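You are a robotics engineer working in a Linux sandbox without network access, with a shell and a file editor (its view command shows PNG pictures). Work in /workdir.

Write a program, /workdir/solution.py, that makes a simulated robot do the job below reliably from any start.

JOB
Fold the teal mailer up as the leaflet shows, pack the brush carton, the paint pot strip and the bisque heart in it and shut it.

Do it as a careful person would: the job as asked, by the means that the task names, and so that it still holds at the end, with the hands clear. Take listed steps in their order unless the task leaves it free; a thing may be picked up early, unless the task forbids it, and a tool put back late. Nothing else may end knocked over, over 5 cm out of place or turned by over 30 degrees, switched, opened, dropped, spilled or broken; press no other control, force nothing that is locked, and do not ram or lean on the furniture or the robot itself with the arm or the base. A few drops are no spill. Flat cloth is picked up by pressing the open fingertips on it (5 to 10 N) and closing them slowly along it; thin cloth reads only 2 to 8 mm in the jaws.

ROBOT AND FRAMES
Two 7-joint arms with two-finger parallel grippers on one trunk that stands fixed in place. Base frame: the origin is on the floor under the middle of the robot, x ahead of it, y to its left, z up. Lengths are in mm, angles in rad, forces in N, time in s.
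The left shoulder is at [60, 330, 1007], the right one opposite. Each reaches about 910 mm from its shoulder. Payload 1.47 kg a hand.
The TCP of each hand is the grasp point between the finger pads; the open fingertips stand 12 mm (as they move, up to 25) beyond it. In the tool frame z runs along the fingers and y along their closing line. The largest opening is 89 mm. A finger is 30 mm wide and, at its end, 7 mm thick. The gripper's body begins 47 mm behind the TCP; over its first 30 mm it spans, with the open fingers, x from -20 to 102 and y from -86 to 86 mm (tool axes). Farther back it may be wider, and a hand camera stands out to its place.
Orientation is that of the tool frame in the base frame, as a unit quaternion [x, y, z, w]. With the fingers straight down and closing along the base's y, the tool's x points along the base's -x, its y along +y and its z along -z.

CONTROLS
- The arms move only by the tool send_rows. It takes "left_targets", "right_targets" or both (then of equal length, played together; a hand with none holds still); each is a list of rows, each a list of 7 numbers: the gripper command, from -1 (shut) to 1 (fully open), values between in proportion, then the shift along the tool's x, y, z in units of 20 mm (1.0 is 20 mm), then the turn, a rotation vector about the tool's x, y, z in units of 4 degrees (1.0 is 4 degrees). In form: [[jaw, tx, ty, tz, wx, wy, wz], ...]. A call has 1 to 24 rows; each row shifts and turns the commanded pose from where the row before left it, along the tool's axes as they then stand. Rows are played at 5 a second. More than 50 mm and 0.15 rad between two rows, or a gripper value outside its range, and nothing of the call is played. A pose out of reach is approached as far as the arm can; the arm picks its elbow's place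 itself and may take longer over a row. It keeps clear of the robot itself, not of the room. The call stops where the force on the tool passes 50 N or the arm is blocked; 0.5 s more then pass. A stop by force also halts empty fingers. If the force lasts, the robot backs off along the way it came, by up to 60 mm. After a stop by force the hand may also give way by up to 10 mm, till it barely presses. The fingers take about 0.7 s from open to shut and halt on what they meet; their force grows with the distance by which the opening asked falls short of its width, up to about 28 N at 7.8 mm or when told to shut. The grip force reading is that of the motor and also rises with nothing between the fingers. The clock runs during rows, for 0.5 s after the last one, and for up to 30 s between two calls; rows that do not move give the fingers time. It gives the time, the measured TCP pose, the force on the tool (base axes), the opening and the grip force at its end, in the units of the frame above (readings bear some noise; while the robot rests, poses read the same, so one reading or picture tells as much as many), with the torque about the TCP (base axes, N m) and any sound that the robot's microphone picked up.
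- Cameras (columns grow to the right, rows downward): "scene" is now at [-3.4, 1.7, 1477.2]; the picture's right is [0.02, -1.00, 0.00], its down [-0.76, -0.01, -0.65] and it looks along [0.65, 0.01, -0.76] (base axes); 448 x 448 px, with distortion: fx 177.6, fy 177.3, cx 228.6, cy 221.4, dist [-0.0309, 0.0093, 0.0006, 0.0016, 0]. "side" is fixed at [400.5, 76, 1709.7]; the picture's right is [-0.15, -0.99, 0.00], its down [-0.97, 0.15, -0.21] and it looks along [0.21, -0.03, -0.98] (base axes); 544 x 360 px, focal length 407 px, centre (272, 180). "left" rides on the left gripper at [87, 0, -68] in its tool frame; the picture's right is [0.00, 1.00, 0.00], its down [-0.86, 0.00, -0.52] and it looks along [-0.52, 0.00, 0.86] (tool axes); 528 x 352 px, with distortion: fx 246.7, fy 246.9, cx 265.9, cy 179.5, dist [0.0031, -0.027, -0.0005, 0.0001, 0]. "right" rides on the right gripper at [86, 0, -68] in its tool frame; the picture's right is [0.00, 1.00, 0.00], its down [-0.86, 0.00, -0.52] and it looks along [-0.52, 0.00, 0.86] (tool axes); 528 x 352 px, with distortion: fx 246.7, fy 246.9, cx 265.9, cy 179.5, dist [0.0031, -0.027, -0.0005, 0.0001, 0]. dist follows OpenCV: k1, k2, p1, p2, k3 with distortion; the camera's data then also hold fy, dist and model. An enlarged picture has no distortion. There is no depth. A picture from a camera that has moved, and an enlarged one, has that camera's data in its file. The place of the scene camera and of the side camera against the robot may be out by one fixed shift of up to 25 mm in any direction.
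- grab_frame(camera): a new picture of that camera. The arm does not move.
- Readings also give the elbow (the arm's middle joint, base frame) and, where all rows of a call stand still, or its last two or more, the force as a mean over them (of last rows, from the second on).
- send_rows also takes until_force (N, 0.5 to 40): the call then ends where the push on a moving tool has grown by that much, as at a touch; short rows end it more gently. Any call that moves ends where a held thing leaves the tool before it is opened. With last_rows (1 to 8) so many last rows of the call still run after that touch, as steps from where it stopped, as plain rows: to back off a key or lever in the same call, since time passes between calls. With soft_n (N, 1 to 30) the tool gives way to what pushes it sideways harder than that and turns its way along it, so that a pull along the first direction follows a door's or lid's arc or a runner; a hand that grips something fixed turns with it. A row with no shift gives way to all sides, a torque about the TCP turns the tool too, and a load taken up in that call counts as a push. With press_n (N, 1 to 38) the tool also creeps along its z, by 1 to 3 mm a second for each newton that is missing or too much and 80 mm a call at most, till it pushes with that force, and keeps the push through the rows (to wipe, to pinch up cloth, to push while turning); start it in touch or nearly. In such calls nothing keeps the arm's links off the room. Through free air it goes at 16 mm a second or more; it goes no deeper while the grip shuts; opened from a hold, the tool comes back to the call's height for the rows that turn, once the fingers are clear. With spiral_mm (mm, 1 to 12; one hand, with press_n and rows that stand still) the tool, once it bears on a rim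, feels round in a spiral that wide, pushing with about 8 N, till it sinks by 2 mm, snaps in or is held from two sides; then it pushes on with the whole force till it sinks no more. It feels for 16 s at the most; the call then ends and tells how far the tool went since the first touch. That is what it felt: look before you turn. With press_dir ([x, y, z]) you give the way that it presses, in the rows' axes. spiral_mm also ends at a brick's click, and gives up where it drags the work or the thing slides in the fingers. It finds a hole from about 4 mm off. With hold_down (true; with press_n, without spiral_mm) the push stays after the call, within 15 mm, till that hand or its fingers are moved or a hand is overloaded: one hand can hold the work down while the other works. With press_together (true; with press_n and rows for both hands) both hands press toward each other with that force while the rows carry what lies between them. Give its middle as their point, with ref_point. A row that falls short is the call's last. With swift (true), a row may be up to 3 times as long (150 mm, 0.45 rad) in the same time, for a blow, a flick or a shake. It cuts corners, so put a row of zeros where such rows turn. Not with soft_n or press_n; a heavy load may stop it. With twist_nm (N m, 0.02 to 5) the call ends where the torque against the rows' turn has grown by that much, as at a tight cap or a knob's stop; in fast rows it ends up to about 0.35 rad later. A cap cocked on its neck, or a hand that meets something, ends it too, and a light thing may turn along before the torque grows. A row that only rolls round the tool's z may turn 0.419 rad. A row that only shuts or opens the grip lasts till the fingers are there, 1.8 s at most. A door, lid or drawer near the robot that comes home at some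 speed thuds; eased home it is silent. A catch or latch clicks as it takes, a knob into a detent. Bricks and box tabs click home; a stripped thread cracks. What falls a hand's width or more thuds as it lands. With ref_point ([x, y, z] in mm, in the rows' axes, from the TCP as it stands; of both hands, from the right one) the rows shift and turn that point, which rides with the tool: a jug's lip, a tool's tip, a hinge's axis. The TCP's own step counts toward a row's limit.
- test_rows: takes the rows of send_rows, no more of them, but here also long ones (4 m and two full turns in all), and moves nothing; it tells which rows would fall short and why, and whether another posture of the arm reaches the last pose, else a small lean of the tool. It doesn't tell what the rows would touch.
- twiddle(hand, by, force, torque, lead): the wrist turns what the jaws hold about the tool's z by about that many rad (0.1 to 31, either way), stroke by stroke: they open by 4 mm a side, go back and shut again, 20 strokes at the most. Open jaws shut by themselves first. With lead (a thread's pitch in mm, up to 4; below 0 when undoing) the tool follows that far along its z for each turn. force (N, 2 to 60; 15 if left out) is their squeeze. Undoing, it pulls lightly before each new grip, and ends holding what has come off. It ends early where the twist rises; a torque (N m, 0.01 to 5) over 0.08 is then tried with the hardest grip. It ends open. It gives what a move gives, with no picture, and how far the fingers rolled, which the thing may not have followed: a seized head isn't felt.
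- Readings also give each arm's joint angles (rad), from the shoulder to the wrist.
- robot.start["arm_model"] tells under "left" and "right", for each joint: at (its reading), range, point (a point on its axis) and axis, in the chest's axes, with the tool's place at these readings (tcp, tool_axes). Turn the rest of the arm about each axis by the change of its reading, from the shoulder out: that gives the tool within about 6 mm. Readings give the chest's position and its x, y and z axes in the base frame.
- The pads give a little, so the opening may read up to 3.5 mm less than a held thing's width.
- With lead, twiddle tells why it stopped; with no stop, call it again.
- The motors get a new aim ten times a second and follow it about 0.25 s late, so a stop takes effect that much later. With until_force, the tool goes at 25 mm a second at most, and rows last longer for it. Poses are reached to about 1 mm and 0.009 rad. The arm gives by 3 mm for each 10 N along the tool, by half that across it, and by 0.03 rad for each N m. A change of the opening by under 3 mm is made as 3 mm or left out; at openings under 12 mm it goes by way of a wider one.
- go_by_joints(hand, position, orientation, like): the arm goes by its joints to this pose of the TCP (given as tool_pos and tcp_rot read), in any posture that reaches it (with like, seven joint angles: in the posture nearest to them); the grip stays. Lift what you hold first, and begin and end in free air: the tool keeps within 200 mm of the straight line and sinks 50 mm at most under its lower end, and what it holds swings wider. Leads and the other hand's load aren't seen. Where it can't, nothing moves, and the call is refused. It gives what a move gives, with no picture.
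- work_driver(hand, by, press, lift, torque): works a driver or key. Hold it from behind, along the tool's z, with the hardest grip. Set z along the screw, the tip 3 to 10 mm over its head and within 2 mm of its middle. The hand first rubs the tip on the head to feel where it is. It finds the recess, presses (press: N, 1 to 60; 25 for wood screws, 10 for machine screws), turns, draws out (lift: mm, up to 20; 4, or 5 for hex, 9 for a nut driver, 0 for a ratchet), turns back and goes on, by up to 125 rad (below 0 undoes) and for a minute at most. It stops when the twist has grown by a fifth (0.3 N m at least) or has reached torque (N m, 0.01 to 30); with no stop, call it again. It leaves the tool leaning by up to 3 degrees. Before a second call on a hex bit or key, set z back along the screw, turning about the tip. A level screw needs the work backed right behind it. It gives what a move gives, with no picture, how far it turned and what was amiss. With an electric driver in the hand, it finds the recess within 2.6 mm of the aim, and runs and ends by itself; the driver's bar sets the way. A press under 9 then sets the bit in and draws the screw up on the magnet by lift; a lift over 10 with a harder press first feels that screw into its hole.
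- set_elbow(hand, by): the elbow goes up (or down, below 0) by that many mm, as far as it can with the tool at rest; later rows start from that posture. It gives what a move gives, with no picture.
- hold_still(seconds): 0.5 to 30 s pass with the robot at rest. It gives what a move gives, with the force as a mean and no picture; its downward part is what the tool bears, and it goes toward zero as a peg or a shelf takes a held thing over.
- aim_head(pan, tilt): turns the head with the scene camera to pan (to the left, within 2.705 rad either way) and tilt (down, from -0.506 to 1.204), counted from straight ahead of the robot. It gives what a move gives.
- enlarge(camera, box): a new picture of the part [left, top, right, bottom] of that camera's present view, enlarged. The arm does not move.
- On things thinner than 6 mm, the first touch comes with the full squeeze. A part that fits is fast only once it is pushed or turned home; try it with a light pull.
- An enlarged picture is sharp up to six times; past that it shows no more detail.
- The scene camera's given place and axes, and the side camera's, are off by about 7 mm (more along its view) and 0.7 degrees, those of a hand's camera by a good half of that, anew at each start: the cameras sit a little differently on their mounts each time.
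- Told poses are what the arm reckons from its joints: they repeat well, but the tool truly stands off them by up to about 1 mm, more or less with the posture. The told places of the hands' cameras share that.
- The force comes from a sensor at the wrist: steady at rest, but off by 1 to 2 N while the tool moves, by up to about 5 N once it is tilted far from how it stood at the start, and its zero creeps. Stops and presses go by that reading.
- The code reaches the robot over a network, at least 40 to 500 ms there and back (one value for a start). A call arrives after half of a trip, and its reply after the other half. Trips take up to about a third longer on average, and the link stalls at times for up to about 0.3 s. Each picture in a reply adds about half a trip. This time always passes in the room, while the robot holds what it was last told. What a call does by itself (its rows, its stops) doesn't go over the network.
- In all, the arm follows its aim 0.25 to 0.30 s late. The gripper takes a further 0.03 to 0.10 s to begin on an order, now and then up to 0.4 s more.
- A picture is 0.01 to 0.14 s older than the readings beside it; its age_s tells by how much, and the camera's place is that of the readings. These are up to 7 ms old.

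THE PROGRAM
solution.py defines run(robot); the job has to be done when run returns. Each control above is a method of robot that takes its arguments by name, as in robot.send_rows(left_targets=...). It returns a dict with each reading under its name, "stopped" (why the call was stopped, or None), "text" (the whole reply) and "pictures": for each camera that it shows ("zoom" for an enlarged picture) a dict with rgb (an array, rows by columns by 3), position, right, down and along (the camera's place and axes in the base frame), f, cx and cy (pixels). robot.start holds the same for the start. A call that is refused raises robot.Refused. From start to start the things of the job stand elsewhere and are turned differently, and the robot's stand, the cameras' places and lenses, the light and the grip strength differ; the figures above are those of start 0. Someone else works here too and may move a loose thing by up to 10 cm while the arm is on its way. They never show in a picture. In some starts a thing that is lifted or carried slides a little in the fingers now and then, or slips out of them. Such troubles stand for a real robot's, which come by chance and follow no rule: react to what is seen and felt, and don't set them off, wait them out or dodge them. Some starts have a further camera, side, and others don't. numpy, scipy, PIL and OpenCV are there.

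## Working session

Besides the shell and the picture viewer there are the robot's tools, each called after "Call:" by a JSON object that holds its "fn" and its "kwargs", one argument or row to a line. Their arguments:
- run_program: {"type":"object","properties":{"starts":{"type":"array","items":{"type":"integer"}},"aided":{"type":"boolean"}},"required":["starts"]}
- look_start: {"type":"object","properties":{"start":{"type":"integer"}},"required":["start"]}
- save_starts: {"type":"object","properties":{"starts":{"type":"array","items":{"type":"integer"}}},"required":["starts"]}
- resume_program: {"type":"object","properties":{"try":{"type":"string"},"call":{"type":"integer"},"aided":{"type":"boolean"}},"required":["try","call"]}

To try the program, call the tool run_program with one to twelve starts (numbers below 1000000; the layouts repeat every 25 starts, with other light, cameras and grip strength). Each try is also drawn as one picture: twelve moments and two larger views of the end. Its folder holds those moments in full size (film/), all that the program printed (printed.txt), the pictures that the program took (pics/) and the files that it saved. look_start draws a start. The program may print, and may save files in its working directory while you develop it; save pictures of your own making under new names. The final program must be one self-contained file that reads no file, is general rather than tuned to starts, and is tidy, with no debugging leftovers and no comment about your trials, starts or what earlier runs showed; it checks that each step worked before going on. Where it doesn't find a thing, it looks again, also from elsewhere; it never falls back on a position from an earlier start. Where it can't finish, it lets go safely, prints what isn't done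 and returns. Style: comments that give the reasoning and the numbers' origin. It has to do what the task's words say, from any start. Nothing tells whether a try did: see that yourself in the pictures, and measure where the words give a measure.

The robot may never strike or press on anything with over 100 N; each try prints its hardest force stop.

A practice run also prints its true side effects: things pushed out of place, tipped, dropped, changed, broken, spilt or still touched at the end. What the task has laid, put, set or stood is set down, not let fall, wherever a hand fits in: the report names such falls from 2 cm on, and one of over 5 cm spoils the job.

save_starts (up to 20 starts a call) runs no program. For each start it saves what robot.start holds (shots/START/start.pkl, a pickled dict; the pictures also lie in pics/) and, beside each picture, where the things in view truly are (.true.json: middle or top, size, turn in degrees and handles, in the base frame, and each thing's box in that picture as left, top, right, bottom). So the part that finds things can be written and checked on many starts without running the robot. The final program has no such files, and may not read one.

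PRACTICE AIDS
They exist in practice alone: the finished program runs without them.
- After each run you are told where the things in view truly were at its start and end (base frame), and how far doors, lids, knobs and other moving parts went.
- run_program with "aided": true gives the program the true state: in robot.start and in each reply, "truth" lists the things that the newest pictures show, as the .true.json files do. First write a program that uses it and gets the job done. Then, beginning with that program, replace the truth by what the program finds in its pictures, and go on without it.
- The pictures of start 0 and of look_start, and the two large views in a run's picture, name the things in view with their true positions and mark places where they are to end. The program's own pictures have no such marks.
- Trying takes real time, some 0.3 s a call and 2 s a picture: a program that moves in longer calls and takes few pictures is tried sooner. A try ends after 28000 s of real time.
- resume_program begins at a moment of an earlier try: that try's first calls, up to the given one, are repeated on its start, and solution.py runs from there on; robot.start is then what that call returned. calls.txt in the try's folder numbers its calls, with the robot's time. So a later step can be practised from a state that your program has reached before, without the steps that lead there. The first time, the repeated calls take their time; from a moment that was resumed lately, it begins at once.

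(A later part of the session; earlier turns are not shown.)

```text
fold the right back ear in
roll the right wall over
roll the left wall over
pack the brush carton
pack the paint pot strip
pack the bisque heart
fold the left wing in
fold the right wing and the tuck flap in
shut the lid
The mailer is folded, packed and shut.

start 211: the program ran to its end; ended at 969 s after 610 calls; force stops 0; side effects: none; picture: runs/066_start211/film.png
truly, at the start (base frame, mm): teal mailer middle [566.0, 59.0, 751.0], turned -98.0 degrees; brush carton middle [599.0, -206.0, 758.0], turned -70.0 degrees; teal mailer inside top [570.0, 59.0, 753.0], turned -98.0 degrees; paint pot strip middle [751.0, 235.0, 758.0], turned -87.0 degrees; bisque heart middle [507.0, -268.0, 758.0], turned 36.0 degrees; drying fan plug middle [515.0, -422.0, 865.0], turned 0.0 degrees; teal mailer left front ear middle [509.0, 168.0, 751.0], turned to -0.0 degrees (shut 90.0, open 0.0); teal mailer left wall top middle [587.0, 202.0, 751.0], turned to -0.0 degrees (shut 90.0, open 0.0); teal mailer left outer wall middle [582.0, 170.0, 751.0], turned to -0.0 degrees (shut 90.0, open 0.0); teal mailer left inner wall middle [591.0, 232.0, 751.0], turned to -0.0 degrees (shut 90.0, open 0.0); teal mailer front wall middle [493.0, 70.0, 751.0], turned to 0.0 degrees (shut 90.0, open 0.0); teal mailer right inner wall middle [542.0, -114.0, 751.0], turned to -0.0 degrees (shut 90.0, open 0.0); teal mailer right wall top middle [546.0, -83.0, 751.0], turned to -0.0 degrees (shut 90.0, open 0.0); teal mailer right front ear middle [481.0, -29.0, 751.0], turned to -0.0 degrees (shut 90.0, open 0.0); teal mailer left back ear middle [652.0, 148.0, 751.0], turned to 0.0 degrees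 (shut 90.0, open 0.0); teal mailer right outer wall middle [550.0, -52.0, 751.0], turned to -0.0 degrees (shut 90.0, open 0.0)
truly, at the end (base frame, mm): teal mailer middle [579.0, 139.0, 751.0], turned -87.0 degrees; brush carton middle [566.0, 138.0, 761.0], turned 92.0 degrees; teal mailer inside top [583.0, 139.0, 753.0], turned -87.0 degrees; paint pot strip middle [603.0, 140.0, 761.0], turned -87.0 degrees; bisque heart middle [584.0, 139.0, 777.0], turned 94.0 degrees; teal mailer left wall top middle [575.0, 219.0, 809.0], turned to 89.2 degrees (shut 90.0, open 0.0); teal mailer right wall top middle [583.0, 59.0, 808.0], turned to 92.0 degrees (shut 90.0, open 0.0); teal mailer left outer wall middle [575.0, 222.0, 780.0], turned to 89.5 degrees (shut 90.0, open 0.0); teal mailer left front ear middle [549.0, 217.0, 779.0], turned to 89.4 degrees (shut 90.0, open 0.0); teal mailer right outer wall middle [583.0, 55.0, 780.0], turned to 89.5 degrees (shut 90.0, open 0.0); teal mailer left inner wall middle [575.0, 215.0, 781.0], turned to 90.1 degrees (shut 90.0, open 0.0); teal mailer right front ear middle [557.0, 57.0, 779.0], turned to 89.4 degrees (shut 90.0, open 0.0); teal mailer left lid wing middle [577.0, 209.0, 786.0], turned to 93.8 degrees (shut 90.0, open 0.0); teal mailer left back ear middle [601.0, 220.0, 778.0], turned to 89.4 degrees (shut 90.0, open 0.0); teal mailer right inner wall middle [583.0, 62.0, 781.0], turned to 87.3 degrees (shut 90.0, open 0.0); teal mailer right lid wing middle [584.0, 67.0, 786.0], turned to 89.1 degrees (shut 90.0, open 0.0)
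truly, parts that move: teal mailer left front ear turns from 90 (shut) to 0 (open) degrees: -0 at the start, -5.8 to 165.9 on the way, 89.4 at the end; teal mailer left wall top turns from 90 (shut) to 0 (open) degrees: -0 at the start, -0 to 99 on the way, 89.2 at the end; teal mailer left outer wall turns from 90 (shut) to 0 (open) degrees: -0 at the start, -0 to 90.5 on the way, 89.5 at the end; teal mailer left inner wall turns from 90 (shut) to 0 (open) degrees: -0 at the start, -0 to 109.4 on the way, 90.1 at the end; teal mailer front wall turns from 90 (shut) to 0 (open) degrees: 0 at the start, -1.9 to 137.5 on the way, 89.2 at the end; teal mailer right inner wall turns from 90 (shut) to 0 (open) degrees: -0 at the start, -0 to 109.6 on the way, 87.3 at the end; teal mailer right wall top turns from 90 (shut) to 0 (open) degrees: -0 at the start, -0 to 92 on the way, 92 at the end; teal mailer right front ear turns from 90 (shut) to 0 (open) degrees: -0 at the start, -5.8 to 169.5 on the way, 89.4 at the end
find the mailer and the things
make room for the work
lift the back wall
fold the back wall up
lift the front wall
fold the front wall up
fold the left front ear in
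fold the left back ear in
fold the right front ear in
fold the right back ear in
roll the right wall over
roll the left wall over
pack the brush carton
pack the paint pot strip
pack the bisque heart
fold the left wing in
fold the right wing and the tuck flap in
shut the lid
The mailer is folded, packed and shut.

start 212: the program ran to its end; ended at 1023 s after 567 calls; force stops 0; side effects: none; picture: runs/066_start212/film.png
truly, at the start (base frame, mm): teal mailer middle [577.0, 56.0, 751.0], turned -93.0 degrees; brush carton middle [738.0, -177.0, 758.0], turned 134.0 degrees; teal mailer inside top [581.0, 56.0, 753.0], turned -93.0 degrees; paint pot strip middle [717.0, 236.0, 758.0], turned -71.0 degrees; bisque heart middle [645.0, -281.0, 758.0], turned 4.0 degrees; drying fan plug middle [515.0, -422.0, 865.0], turned 0.0 degrees; teal mailer left front ear middle [511.0, 159.0, 751.0], turned to -0.0 degrees (shut 90.0, open 0.0); teal mailer right inner wall middle [568.0, -119.0, 751.0], turned to -0.0 degrees (shut 90.0, open 0.0); teal mailer right front ear middle [499.0, -39.0, 751.0], turned to -0.0 degrees (shut 90.0, open 0.0); teal mailer right wall top middle [569.0, -88.0, 751.0], turned to -0.0 degrees (shut 90.0, open 0.0); teal mailer front wall middle [504.0, 60.0, 751.0], turned to 0.0 degrees (shut 90.0, open 0.0); teal mailer right outer wall middle [571.0, -56.0, 751.0], turned to -0.0 degrees (shut 90.0, open 0.0); teal mailer left outer wall middle [584.0, 168.0, 751.0], turned to -0.0 degrees (shut 90.0, open 0.0); teal mailer left wall top middle [585.0, 200.0, 751.0], turned to -0.0 degrees (shut 90.0, open 0.0); teal mailer left inner wall middle [587.0, 231.0, 751.0], turned to -0.0 degrees (shut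 90.0, open 0.0); teal mailer left back ear middle [655.0, 151.0, 751.0], turned to 0.0 degrees (shut 90.0, open 0.0)
truly, at the end (base frame, mm): teal mailer middle [576.0, 135.0, 751.0], turned -89.0 degrees; brush carton middle [564.0, 134.0, 761.0], turned 91.0 degrees; teal mailer inside top [580.0, 135.0, 753.0], turned -89.0 degrees; paint pot strip middle [599.0, 135.0, 761.0], turned 91.0 degrees; bisque heart middle [582.0, 135.0, 777.0], turned -180.0 degrees; teal mailer left wall top middle [574.0, 215.0, 808.0], turned to 90.7 degrees (shut 90.0, open 0.0); teal mailer right wall top middle [577.0, 55.0, 808.0], turned to 93.9 degrees (shut 90.0, open 0.0); teal mailer left outer wall middle [574.0, 218.0, 780.0], turned to 89.5 degrees (shut 90.0, open 0.0); teal mailer right outer wall middle [577.0, 51.0, 780.0], turned to 89.5 degrees (shut 90.0, open 0.0); teal mailer left front ear middle [548.0, 214.0, 779.0], turned to 89.4 degrees (shut 90.0, open 0.0); teal mailer right front ear middle [551.0, 54.0, 779.0], turned to 89.4 degrees (shut 90.0, open 0.0); teal mailer left inner wall middle [574.0, 211.0, 781.0], turned to 88.6 degrees (shut 90.0, open 0.0); teal mailer right inner wall middle [577.0, 58.0, 780.0], turned to 85.4 degrees (shut 90.0, open 0.0); teal mailer right lid wing middle [579.0, 62.0, 786.0], turned to 89.0 degrees (shut 90.0, open 0.0); teal mailer left lid wing middle [576.0, 205.0, 786.0], turned to 95.0 degrees (shut 90.0, open 0.0); teal mailer left back ear middle [600.0, 215.0, 778.0], turned to 89.4 degrees (shut 90.0, open 0.0)
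truly, parts that move: teal mailer left front ear turns from 90 (shut) to 0 (open) degrees: -0 at the start, -6.2 to 166.6 on the way, 89.4 at the end; teal mailer right inner wall turns from 90 (shut) to 0 (open) degrees: -0 at the start, -0 to 109 on the way, 85.4 at the end; teal mailer right front ear turns from 90 (shut) to 0 (open) degrees: -0 at the start, -6.2 to 168 on the way, 89.4 at the end; teal mailer right wall top turns from 90 (shut) to 0 (open) degrees: -0 at the start, -0 to 93.9 on the way, 93.9 at the end; teal mailer front wall turns from 90 (shut) to 0 (open) degrees: 0 at the start, -2.2 to 137.7 on the way, 89.2 at the end; teal mailer right outer wall turns from 90 (shut) to 0 (open) degrees: -0 at the start, -0 to 90.6 on the way, 89.5 at the end; teal mailer left outer wall turns from 90 (shut) to 0 (open) degrees: -0 at the start, -0 to 90.6 on the way, 89.5 at the end; teal mailer left wall top turns from 90 (shut) to 0 (open) degrees: -0 at the start, -0 to 99.2 on the way, 90.7 at the end
find the mailer and the things
make room for the work
lift the back wall
fold the back wall up
lift the front wall
fold the front wall up
fold the left front ear in
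fold the left back ear in
fold the right front ear in
fold the right back ear in
roll the right wall over
roll the left wall over
pack the brush carton
pack the paint pot strip
pack the bisque heart
fold the left wing in
fold the right wing and the tuck flap in
shut the lid
The mailer is folded, packed and shut.

start 214: the program ran to its end; ended at 751 s after 466 calls; force stops 0; side effects: none; picture: runs/066_start214/film.png
truly, at the start (base frame, mm): teal mailer middle [601.0, 33.0, 751.0], turned -65.0 degrees; brush carton middle [701.0, -282.0, 758.0], turned -93.0 degrees; teal mailer inside top [605.0, 35.0, 753.0], turned -65.0 degrees; paint pot strip middle [633.0, 297.0, 758.0], turned 5.0 degrees; bisque heart middle [573.0, -199.0, 758.0], turned 149.0 degrees; teal mailer left inner wall middle [529.0, 192.0, 751.0], turned to -0.0 degrees (shut 90.0, open 0.0); teal mailer left wall top middle [541.0, 164.0, 751.0], turned to -0.0 degrees (shut 90.0, open 0.0); teal mailer left outer wall middle [555.0, 135.0, 751.0], turned to -0.0 degrees (shut 90.0, open 0.0); teal mailer right front ear middle [577.0, -87.0, 751.0], turned to -0.0 degrees (shut 90.0, open 0.0); teal mailer left front ear middle [494.0, 93.0, 751.0], turned to -0.0 degrees (shut 90.0, open 0.0); teal mailer left back ear middle [626.0, 154.0, 751.0], turned to 0.0 degrees (shut 90.0, open 0.0); teal mailer right inner wall middle [674.0, -126.0, 751.0], turned to -0.0 degrees (shut 90.0, open 0.0); teal mailer right wall top middle [661.0, -98.0, 751.0], turned to -0.0 degrees (shut 90.0, open 0.0); teal mailer right outer wall middle [648.0, -69.0, 751.0], turned to -0.0 degrees (shut 90.0, open 0.0); teal mailer front wall middle [534.0, 2.0, 751.0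], turned to 0.0 degrees (shut 90.0, open 0.0); teal mailer left lid wing middle [696.0, 178.0, 751.0], turned to 0.0 degrees (shut 90.0, open 0.0)
truly, at the end (base frame, mm): teal mailer middle [573.0, 173.0, 751.0], turned -135.0 degrees; brush carton middle [701.0, -282.0, 758.0], turned -93.0 degrees; teal mailer inside top [576.0, 171.0, 753.0], turned -135.0 degrees; paint pot strip middle [485.0, -267.0, 758.0], turned 0.0 degrees; bisque heart middle [573.0, -199.0, 758.0], turned 149.0 degrees; teal mailer right lid wing middle [552.0, 64.0, 851.0], turned to 0.0 degrees (shut 90.0, open 0.0); teal mailer tuck flap middle [626.0, 121.0, 919.0], turned to -0.9 degrees (shut 90.0, open 0.0); teal mailer lid middle [617.0, 130.0, 851.0], turned to -0.9 degrees (shut 90.0, open 0.0); teal mailer right back ear middle [536.0, 91.0, 781.0], turned to 75.1 degrees (shut 90.0, open 0.0); teal mailer left front ear middle [606.0, 250.0, 781.0], turned to 96.1 degrees (shut 90.0, open 0.0); teal mailer left lid wing middle [682.0, 196.0, 851.0], turned to 0.9 degrees (shut 90.0, open 0.0); teal mailer front wall middle [538.0, 209.0, 779.0], turned to 80.7 degrees (shut 90.0, open 0.0); teal mailer right inner wall middle [451.0, 49.0, 752.0], turned to 0.2 degrees (shut 90.0, open 0.0); teal mailer right wall top middle [472.0, 71.0, 752.0], turned to 0.3 degrees (shut 90.0, open 0.0); teal mailer right front ear middle [491.0, 135.0, 781.0], turned to 74.3 degrees (shut 90.0, open 0.0); teal mailer right outer wall middle [495.0, 94.0, 752.0], turned to 0.2 degrees (shut 90.0, open 0.0)
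truly, parts that move: teal mailer left inner wall turns from 90 (shut) to 0 (open) degrees: -0 at the start, -0 to -0 on the way, -0 at the end; teal mailer left wall top turns from 90 (shut) to 0 (open) degrees: -0 at the start, -0 to 1.3 on the way, 0.8 at the end; teal mailer left outer wall turns from 90 (shut) to 0 (open) degrees: -0 at the start, -0 to 2.8 on the way, 0.3 at the end; teal mailer right front ear turns from 90 (shut) to 0 (open) degrees: -0 at the start, -6.8 to 166.1 on the way, 74.3 at the end; teal mailer left front ear turns from 90 (shut) to 0 (open) degrees: -0 at the start, -6.8 to 169.3 on the way, 96.1 at the end; teal mailer left back ear turns from 90 (shut) to 0 (open) degrees: 0 at the start, -28.5 to 172 on the way, 94.3 at the end; teal mailer right inner wall turns from 90 (shut) to 0 (open) degrees: -0 at the start, -0 to 0.3 on the way, 0.2 at the end; teal mailer right wall top turns from 90 (shut) to 0 (open) degrees: -0 at the start, -0 to 0.4 on the way, 0.3 at the end
find the mailer and the things
make room for the work
lift the back wall
fold the back wall up
lift the front wall
fold the front wall up
fold the left front ear in
fold the left back ear in
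fold the right front ear in
fold the right back ear in
roll the right wall over
Not done: roll the right wall over; roll the left wall over; pack the brush carton; pack the paint pot strip; pack the bisque heart; fold the left wing in; fold the right wing and the tuck flap in; shut the lid

start 215: the program ran to its end; ended at 1079 s after 571 calls; force stops 0; side effects: none; picture: runs/066_start215/film.png
truly, at the start (base frame, mm): teal mailer middle [605.0, 111.0, 751.0], turned -78.0 degrees; brush carton middle [594.0, -202.0, 758.0], turned -14.0 degrees; teal mailer inside top [609.0, 111.0, 753.0], turned -78.0 degrees; paint pot strip middle [501.0, 338.0, 758.0], turned -97.0 degrees; bisque heart middle [772.0, -183.0, 758.0], turned -36.0 degrees; teal mailer left wall top middle [574.0, 251.0, 751.0], turned to -0.0 degrees (shut 90.0, open 0.0); teal mailer left outer wall middle [581.0, 220.0, 751.0], turned to -0.0 degrees (shut 90.0, open 0.0); teal mailer left back ear middle [654.0, 223.0, 751.0], turned to 0.0 degrees (shut 90.0, open 0.0); teal mailer left inner wall middle [568.0, 281.0, 751.0], turned to -0.0 degrees (shut 90.0, open 0.0); teal mailer left front ear middle [513.0, 192.0, 751.0], turned to -0.0 degrees (shut 90.0, open 0.0); teal mailer left lid wing middle [728.0, 232.0, 751.0], turned to 0.0 degrees (shut 90.0, open 0.0); teal mailer back wall middle [677.0, 126.0, 751.0], turned to -0.0 degrees (shut 90.0, open 0.0); drying fan plug middle [515.0, -372.0, 865.0], turned 0.0 degrees; teal mailer front wall middle [533.0, 95.0, 751.0], turned to 0.0 degrees (shut 90.0, open 0.0); teal mailer lid middle [748.0, 142.0, 751.0], turned to -0.0 degrees (shut 90.0, open 0.0); teal mailer tuck flap middle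 [815.0, 156.0, 751.0], turned to -0.0 degrees (shut 90.0, open 0.0)
truly, at the end (base frame, mm): teal mailer middle [579.0, 179.0, 751.0], turned -90.0 degrees; brush carton middle [566.0, 180.0, 761.0], turned 89.0 degrees; teal mailer inside top [583.0, 179.0, 753.0], turned -90.0 degrees; paint pot strip middle [601.0, 179.0, 761.0], turned -90.0 degrees; bisque heart middle [585.0, 181.0, 777.0], turned -1.0 degrees; teal mailer left wall top middle [579.0, 259.0, 808.0], turned to 91.1 degrees (shut 90.0, open 0.0); teal mailer right wall top middle [579.0, 99.0, 808.0], turned to 92.3 degrees (shut 90.0, open 0.0); teal mailer left outer wall middle [579.0, 263.0, 780.0], turned to 89.5 degrees (shut 90.0, open 0.0); teal mailer left front ear middle [552.0, 259.0, 779.0], turned to 89.4 degrees (shut 90.0, open 0.0); teal mailer right outer wall middle [579.0, 96.0, 780.0], turned to 89.5 degrees (shut 90.0, open 0.0); teal mailer left inner wall middle [579.0, 256.0, 781.0], turned to 88.2 degrees (shut 90.0, open 0.0); teal mailer left lid wing middle [580.0, 249.0, 786.0], turned to 95.5 degrees (shut 90.0, open 0.0); teal mailer right front ear middle [552.0, 99.0, 779.0], turned to 89.3 degrees (shut 90.0, open 0.0); teal mailer left back ear middle [604.0, 259.0, 778.0], turned to 89.4 degrees (shut 90.0, open 0.0); teal mailer right inner wall middle [579.0, 103.0, 781.0], turned to 86.9 degrees (shut 90.0, open 0.0); teal mailer right lid wing middle [580.0, 107.0, 786.0], turned to 89.0 degrees (shut 90.0, open 0.0)
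truly, parts that move: teal mailer left wall top turns from 90 (shut) to 0 (open) degrees: -0 at the start, -0 to 99 on the way, 91.1 at the end; teal mailer left outer wall turns from 90 (shut) to 0 (open) degrees: -0 at the start, -2.8 to 90.6 on the way, 89.5 at the end; teal mailer left back ear turns from 90 (shut) to 0 (open) degrees: 0 at the start, -27.9 to 172 on the way, 89.4 at the end; teal mailer left inner wall turns from 90 (shut) to 0 (open) degrees: -0 at the start, -0 to 108.7 on the way, 88.2 at the end; teal mailer left front ear turns from 90 (shut) to 0 (open) degrees: -0 at the start, -4.6 to 167.2 on the way, 89.4 at the end; teal mailer left lid wing turns from 90 (shut) to 0 (open) degrees: 0 at the start, 0 to 172 on the way, 95.5 at the end; teal mailer back wall turns from 90 (shut) to 0 (open) degrees: -0 at the start, -0.1 to 147 on the way, 91.2 at the end; teal mailer front wall turns from 90 (shut) to 0 (open) degrees: 0 at the start, -2 to 136.9 on the way, 89.2 at the end
find the mailer and the things
make room for the work
lift the back wall
fold the back wall up
lift the front wall
fold the front wall up
fold the left front ear in
fold the left back ear in
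fold the right front ear in
fold the right back ear in
roll the right wall over
roll the left wall over
pack the brush carton
pack the paint pot strip
pack the bisque heart
fold the left wing in
fold the right wing and the tuck flap in
shut the lid
The mailer is folded, packed and shut.

start 219: the program ran to its end; ended at 950 s after 577 calls; force stops 0; side effects: none; picture: runs/066_start219/film.png
truly, at the start (base frame, mm): teal mailer middle [589.0, -40.0, 751.0], turned -91.0 degrees; brush carton middle [675.0, -283.0, 758.0], turned -85.0 degrees; teal mailer inside top [593.0, -40.0, 753.0], turned -91.0 degrees; paint pot strip middle [577.0, 242.0, 758.0], turned 51.0 degrees; bisque heart middle [831.0, -280.0, 758.0], turned 168.0 degrees; drying fan plug middle [565.0, -472.0, 865.0], turned 0.0 degrees; teal mailer left front ear middle [518.0, 61.0, 751.0], turned to -0.0 degrees (shut 90.0, open 0.0); teal mailer right inner wall middle [586.0, -215.0, 751.0], turned to -0.0 degrees (shut 90.0, open 0.0); teal mailer left inner wall middle [592.0, 135.0, 751.0], turned to -0.0 degrees (shut 90.0, open 0.0); teal mailer right wall top middle [586.0, -184.0, 751.0], turned to -0.0 degrees (shut 90.0, open 0.0); teal mailer left wall top middle [591.0, 104.0, 751.0], turned to -0.0 degrees (shut 90.0, open 0.0); teal mailer right front ear middle [515.0, -138.0, 751.0], turned to -0.0 degrees (shut 90.0, open 0.0); teal mailer left outer wall middle [591.0, 72.0, 751.0], turned to -0.0 degrees (shut 90.0, open 0.0); teal mailer right outer wall middle [587.0, -152.0, 751.0], turned to -0.0 degrees (shut 90.0, open 0.0); teal mailer front wall middle [515.0, -39.0, 751.0], turned to 0.0 degrees (shut 90.0, open 0.0); drying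 fan cord middle [588.0, -570.0, 765.0]
truly, at the end (base frame, mm): teal mailer middle [599.0, 92.0, 751.0], turned -91.0 degrees; brush carton middle [588.0, 92.0, 761.0], turned 88.0 degrees; teal mailer inside top [603.0, 92.0, 753.0], turned -91.0 degrees; paint pot strip middle [622.0, 90.0, 761.0], turned -92.0 degrees; bisque heart middle [607.0, 91.0, 777.0], turned 178.0 degrees; teal mailer left wall top middle [601.0, 172.0, 808.0], turned to 91.5 degrees (shut 90.0, open 0.0); teal mailer right wall top middle [598.0, 12.0, 808.0], turned to 91.9 degrees (shut 90.0, open 0.0); teal mailer left outer wall middle [601.0, 175.0, 780.0], turned to 89.5 degrees (shut 90.0, open 0.0); teal mailer right outer wall middle [598.0, 8.0, 780.0], turned to 89.5 degrees (shut 90.0, open 0.0); teal mailer left front ear middle [574.0, 172.0, 779.0], turned to 89.4 degrees (shut 90.0, open 0.0); teal mailer right front ear middle [572.0, 12.0, 779.0], turned to 89.3 degrees (shut 90.0, open 0.0); teal mailer left inner wall middle [601.0, 168.0, 781.0], turned to 87.7 degrees (shut 90.0, open 0.0); teal mailer right inner wall middle [598.0, 15.0, 781.0], turned to 87.4 degrees (shut 90.0, open 0.0); teal mailer right lid wing middle [600.0, 19.0, 786.0], turned to 89.1 degrees (shut 90.0, open 0.0); teal mailer left lid wing middle [602.0, 163.0, 786.0], turned to 93.0 degrees (shut 90.0, open 0.0); teal mailer right back ear middle [624.0, 11.0, 778.0], turned to 89.4 degrees (shut 90.0, open 0.0)
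truly, parts that move: teal mailer left front ear turns from 90 (shut) to 0 (open) degrees: -0 at the start, -5.4 to 167.4 on the way, 89.4 at the end; teal mailer right inner wall turns from 90 (shut) to 0 (open) degrees: -0 at the start, -0 to 109.7 on the way, 87.4 at the end; teal mailer left inner wall turns from 90 (shut) to 0 (open) degrees: -0 at the start, -0 to 109.1 on the way, 87.7 at the end; teal mailer right wall top turns from 90 (shut) to 0 (open) degrees: -0 at the start, -0 to 91.9 on the way, 91.9 at the end; teal mailer left wall top turns from 90 (shut) to 0 (open) degrees: -0 at the start, -0 to 99.1 on the way, 91.5 at the end; teal mailer right front ear turns from 90 (shut) to 0 (open) degrees: -0 at the start, -5.4 to 166.9 on the way, 89.3 at the end; teal mailer left outer wall turns from 90 (shut) to 0 (open) degrees: -0 at the start, -0 to 90.6 on the way, 89.5 at the end; teal mailer right outer wall turns from 90 (shut) to 0 (open) degrees: -0 at the start, -0 to 90.6 on the way, 89.5 at the end
find the mailer and the things
make room for the work
lift the back wall
fold the back wall up
lift the front wall
fold the front wall up
fold the left front ear in
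fold the left back ear in
fold the right front ear in
fold the right back ear in
roll the right wall over
roll the left wall over
pack the brush carton
pack the paint pot strip
pack the bisque heart
fold the left wing in
fold the right wing and the tuck flap in
shut the lid
The mailer is folded, packed and shut.

start 220: the program ran to its end; ended at 1112 s after 600 calls; force stops 0; side effects: none; picture: runs/066_start220/film.png
truly, at the start (base frame, mm): teal mailer middle [587.0, 87.0, 751.0], turned -124.0 degrees; brush carton middle [749.0, -234.0, 758.0], turned -76.0 degrees; teal mailer inside top [590.0, 85.0, 753.0], turned -124.0 degrees; paint pot strip middle [805.0, 335.0, 758.0], turned -12.0 degrees; bisque heart middle [630.0, -182.0, 758.0], turned -172.0 degrees; teal mailer front wall middle [526.0, 128.0, 751.0], turned to 0.0 degrees (shut 90.0, open 0.0); teal mailer left front ear middle [582.0, 210.0, 751.0], turned to -0.0 degrees (shut 90.0, open 0.0); teal mailer right inner wall middle [489.0, -58.0, 751.0], turned to -0.0 degrees (shut 90.0, open 0.0); teal mailer right front ear middle [471.0, 45.0, 751.0], turned to -0.0 degrees (shut 90.0, open 0.0); teal mailer right wall top middle [507.0, -32.0, 751.0], turned to -0.0 degrees (shut 90.0, open 0.0); teal mailer right outer wall middle [524.0, -6.0, 751.0], turned to -0.0 degrees (shut 90.0, open 0.0); drying fan plug middle [565.0, -372.0, 865.0], turned 0.0 degrees; teal mailer left outer wall middle [649.0, 180.0, 751.0], turned to -0.0 degrees (shut 90.0, open 0.0); teal mailer left wall top middle [667.0, 207.0, 751.0], turned to -0.0 degrees (shut 90.0, open 0.0); teal mailer right back ear middle [592.0, -36.0, 751.0], turned to 0.0 degrees (shut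 90.0, open 0.0); teal mailer left inner wall middle [684.0, 232.0, 751.0], turned to -0.0 degrees (shut 90.0, open 0.0)
truly, at the end (base frame, mm): teal mailer middle [594.0, 178.0, 751.0], turned -90.0 degrees; brush carton middle [583.0, 177.0, 761.0], turned 89.0 degrees; teal mailer inside top [598.0, 178.0, 753.0], turned -90.0 degrees; paint pot strip middle [619.0, 177.0, 761.0], turned 89.0 degrees; bisque heart middle [603.0, 177.0, 777.0], turned -1.0 degrees; teal mailer left wall top middle [595.0, 258.0, 808.0], turned to 92.7 degrees (shut 90.0, open 0.0); teal mailer right wall top middle [594.0, 97.0, 808.0], turned to 92.4 degrees (shut 90.0, open 0.0); teal mailer left outer wall middle [595.0, 261.0, 780.0], turned to 89.5 degrees (shut 90.0, open 0.0); teal mailer right outer wall middle [594.0, 94.0, 780.0], turned to 89.5 degrees (shut 90.0, open 0.0); teal mailer left front ear middle [568.0, 258.0, 779.0], turned to 89.4 degrees (shut 90.0, open 0.0); teal mailer right front ear middle [568.0, 98.0, 779.0], turned to 89.4 degrees (shut 90.0, open 0.0); teal mailer left inner wall middle [595.0, 254.0, 781.0], turned to 86.6 degrees (shut 90.0, open 0.0); teal mailer right inner wall middle [594.0, 101.0, 781.0], turned to 86.9 degrees (shut 90.0, open 0.0); teal mailer right lid wing middle [596.0, 105.0, 786.0], turned to 89.1 degrees (shut 90.0, open 0.0); teal mailer left lid wing middle [596.0, 248.0, 786.0], turned to 94.4 degrees (shut 90.0, open 0.0); teal mailer left back ear middle [620.0, 258.0, 778.0], turned to 89.4 degrees (shut 90.0, open 0.0)
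truly, parts that move: teal mailer front wall turns from 90 (shut) to 0 (open) degrees: 0 at the start, -2.3 to 137.7 on the way, 89.2 at the end; teal mailer left front ear turns from 90 (shut) to 0 (open) degrees: -0 at the start, -6 to 167.1 on the way, 89.4 at the end; teal mailer right inner wall turns from 90 (shut) to 0 (open) degrees: -0 at the start, -0 to 109.7 on the way, 86.9 at the end; teal mailer right front ear turns from 90 (shut) to 0 (open) degrees: -0 at the start, -6 to 168.2 on the way, 89.4 at the end; teal mailer right wall top turns from 90 (shut) to 0 (open) degrees: -0 at the start, -0 to 92.4 on the way, 92.4 at the end; teal mailer right outer wall turns from 90 (shut) to 0 (open) degrees: -0 at the start, -0 to 90.6 on the way, 89.5 at the end; teal mailer left outer wall turns from 90 (shut) to 0 (open) degrees: -0 at the start, -0 to 90.6 on the way, 89.5 at the end; teal mailer left wall top turns from 90 (shut) to 0 (open) degrees: -0 at the start, -0 to 99.2 on the way, 92.7 at the end
find the mailer and the things
make room for the work
lift the back wall
fold the back wall up
lift the front wall
fold the front wall up
fold the left front ear in
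fold the left back ear in
fold the right front ear in
fold the right back ear in
roll the right wall over
roll the left wall over
pack the brush carton
pack the paint pot strip
pack the bisque heart
fold the left wing in
fold the right wing and the tuck flap in
shut the lid
The mailer is folded, packed and shut.

start 221: the program ran to its end; ended at 1229 s after 669 calls; force stops 0; side effects: none; picture: runs/066_start221/film.png
truly, at the start (base frame, mm): teal mailer middle [578.0, 17.0, 751.0], turned -121.0 degrees; brush carton middle [776.0, -261.0, 758.0], turned 115.0 degrees; teal mailer inside top [581.0, 15.0, 753.0], turned -121.0 degrees; paint pot strip middle [766.0, 278.0, 758.0], turned -118.0 degrees; bisque heart middle [581.0, -175.0, 758.0], turned 150.0 degrees; teal mailer right inner wall middle [487.0, -132.0, 751.0], turned to -0.0 degrees (shut 90.0, open 0.0); teal mailer right wall top middle [503.0, -106.0, 751.0], turned to -0.0 degrees (shut 90.0, open 0.0); teal mailer right outer wall middle [520.0, -79.0, 751.0], turned to -0.0 degrees (shut 90.0, open 0.0); teal mailer right front ear middle [464.0, -30.0, 751.0], turned to -0.0 degrees (shut 90.0, open 0.0); drying fan plug middle [515.0, -422.0, 865.0], turned 0.0 degrees; teal mailer right back ear middle [588.0, -106.0, 751.0], turned to 0.0 degrees (shut 90.0, open 0.0); teal mailer front wall middle [515.0, 55.0, 751.0], turned to 0.0 degrees (shut 90.0, open 0.0); teal mailer left front ear middle [568.0, 140.0, 751.0], turned to -0.0 degrees (shut 90.0, open 0.0); teal mailer right lid wing middle [655.0, -138.0, 751.0], turned to 0.0 degrees (shut 90.0, open 0.0); teal mailer left outer wall middle [636.0, 113.0, 751.0], turned to -0.0 degrees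 (shut 90.0, open 0.0); teal mailer back wall middle [641.0, -22.0, 751.0], turned to -0.0 degrees (shut 90.0, open 0.0)
truly, at the end (base frame, mm): teal mailer middle [568.0, 131.0, 751.0], turned -88.0 degrees; brush carton middle [553.0, 129.0, 761.0], turned 93.0 degrees; teal mailer inside top [572.0, 131.0, 753.0], turned -88.0 degrees; paint pot strip middle [588.0, 128.0, 761.0], turned 90.0 degrees; bisque heart middle [574.0, 131.0, 777.0], turned -176.0 degrees; teal mailer left wall top middle [566.0, 211.0, 809.0], turned to 90.2 degrees (shut 90.0, open 0.0); teal mailer right wall top middle [571.0, 50.0, 809.0], turned to 90.0 degrees (shut 90.0, open 0.0); teal mailer left outer wall middle [565.0, 214.0, 780.0], turned to 89.5 degrees (shut 90.0, open 0.0); teal mailer left front ear middle [539.0, 210.0, 779.0], turned to 89.6 degrees (shut 90.0, open 0.0); teal mailer right outer wall middle [571.0, 47.0, 780.0], turned to 89.5 degrees (shut 90.0, open 0.0); teal mailer left inner wall middle [566.0, 207.0, 781.0], turned to 89.1 degrees (shut 90.0, open 0.0); teal mailer right front ear middle [545.0, 50.0, 779.0], turned to 89.4 degrees (shut 90.0, open 0.0); teal mailer left lid wing middle [568.0, 201.0, 786.0], turned to 95.4 degrees (shut 90.0, open 0.0); teal mailer left back ear middle [591.0, 211.0, 778.0], turned to 89.6 degrees (shut 90.0, open 0.0); teal mailer right inner wall middle [571.0, 54.0, 781.0], turned to 89.3 degrees (shut 90.0, open 0.0); teal mailer right lid wing middle [573.0, 58.0, 786.0], turned to 89.1 degrees (shut 90.0, open 0.0)
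truly, parts that move: teal mailer right inner wall turns from 90 (shut) to 0 (open) degrees: -0 at the start, -0 to 109.3 on the way, 89.3 at the end; teal mailer right wall top turns from 90 (shut) to 0 (open) degrees: -0 at the start, -0 to 95.3 on the way, 90 at the end; teal mailer right outer wall turns from 90 (shut) to 0 (open) degrees: -0 at the start, -0 to 90.7 on the way, 89.5 at the end; teal mailer right front ear turns from 90 (shut) to 0 (open) degrees: -0 at the start, -6.9 to 172 on the way, 89.4 at the end; teal mailer right back ear turns from 90 (shut) to 0 (open) degrees: 0 at the start, -48 to 172 on the way, 89.4 at the end; teal mailer front wall turns from 90 (shut) to 0 (open) degrees: 0 at the start, -1.8 to 138.1 on the way, 89.2 at the end; teal mailer left front ear turns from 90 (shut) to 0 (open) degrees: -0 at the start, -6.9 to 172 on the way, 89.6 at the end; teal mailer right lid wing turns from 90 (shut) to 0 (open) degrees: 0 at the start, 0 to 172 on the way, 89.1 at the end
find the mailer and the things
make room for the work
lift the back wall
fold the back wall up
lift the front wall
fold the front wall up
fold the left front ear in
fold the left back ear in
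fold the right front ear in
fold the right back ear in
roll the right wall over
roll the left wall over
pack the brush carton
pack the paint pot strip
  starting over, as stopped in row 6 (left hand): the held thing left the tool; the commanded pose is now the measured one
pack the bisque heart
fold the left wing in
fold the right wing and the tuck flap in
shut the lid
The mailer is folded, packed and shut.
```

```bash
cd /workdir && md5sum solution.py && ls runs | tail -20 && ls runs/066_start214 && cat runs/066_start214/printed.txt && cat runs/066_start214/calls.txt | tail -80
```

```text
24506394c134a343a2614bcd4c350cee  solution.py
065_start107
065_start108
065_start113
065_start116
065_start117
065_start118
065_start121
065_start122
066_start201
066_start204
066_start205
066_start209
066_start210
066_start211
066_start212
066_start214
066_start215
066_start219
066_start220
066_start221
calls.txt
film
film.png
pics
printed.txt
solution.py
find the mailer and the things
make room for the work
lift the back wall
fold the back wall up
lift the front wall
fold the front wall up
fold the left front ear in
fold the left back ear in
fold the right front ear in
fold the right back ear in
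roll the right wall over
Not done: roll the right wall over; roll the left wall over; pack the brush carton; pack the paint pot strip; pack the bisque heart; fold the left wing in; fold the right wing and the tuck flap in; shut the lid
387 638.7 s send_rows
388 639.7 s send_rows
389 641.1 s send_rows
390 644.2 s send_rows
391 645.0 s send_rows
392 646.7 s send_rows
393 648.0 s go_by_joints
394 649.3 s go_by_joints
395 650.7 s go_by_joints
396 652.1 s go_by_joints
397 653.2 s go_by_joints
398 654.1 s send_rows
399 654.1 s enlarge
400 654.2 s grab_frame
401 654.4 s grab_frame
402 658.4 s send_rows
403 659.6 s send_rows
404 660.7 s send_rows
405 662.5 s send_rows
406 664.1 s send_rows
407 668.2 s go_by_joints
408 669.3 s go_by_joints
409 670.3 s send_rows
410 670.4 s enlarge
411 670.5 s grab_frame
412 670.6 s grab_frame
413 675.7 s send_rows
414 680.5 s go_by_joints
415 681.9 s send_rows
416 682.8 s send_rows
417 684.0 s send_rows
418 686.2 s send_rows
419 687.5 s go_by_joints
420 688.3 s send_rows
421 689.2 s send_rows
422 690.0 s send_rows
423 690.1 s enlarge
424 690.2 s grab_frame
425 690.3 s grab_frame
426 692.7 s send_rows
427 693.6 s send_rows
428 696.4 s send_rows
429 697.7 s send_rows
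430 698.5 s send_rows
431 701.1 s send_rows
432 702.6 s send_rows
433 703.8 s send_rows
434 705.8 s send_rows
435 707.7 s send_rows
436 709.1 s send_rows
437 711.0 s send_rows
438 712.0 s send_rows
439 713.2 s send_rows
440 714.1 s send_rows
441 715.1 s hold_still
442 717.0 s send_rows
443 718.7 s send_rows
444 719.7 s send_rows
445 720.7 s send_rows
446 721.6 s send_rows
447 724.6 s send_rows
448 725.5 s send_rows
449 727.1 s send_rows
450 728.4 s go_by_joints
451 729.7 s go_by_joints
452 731.1 s go_by_joints
453 732.5 s go_by_joints
454 733.6 s go_by_joints
455 734.5 s send_rows
456 734.6 s enlarge
457 734.7 s grab_frame
458 734.8 s grab_frame
459 739.0 s send_rows
460 740.2 s send_rows
461 741.3 s send_rows
462 743.1 s send_rows
463 744.8 s send_rows
464 748.9 s go_by_joints
465 749.9 s go_by_joints
466 750.9 s send_rows
```

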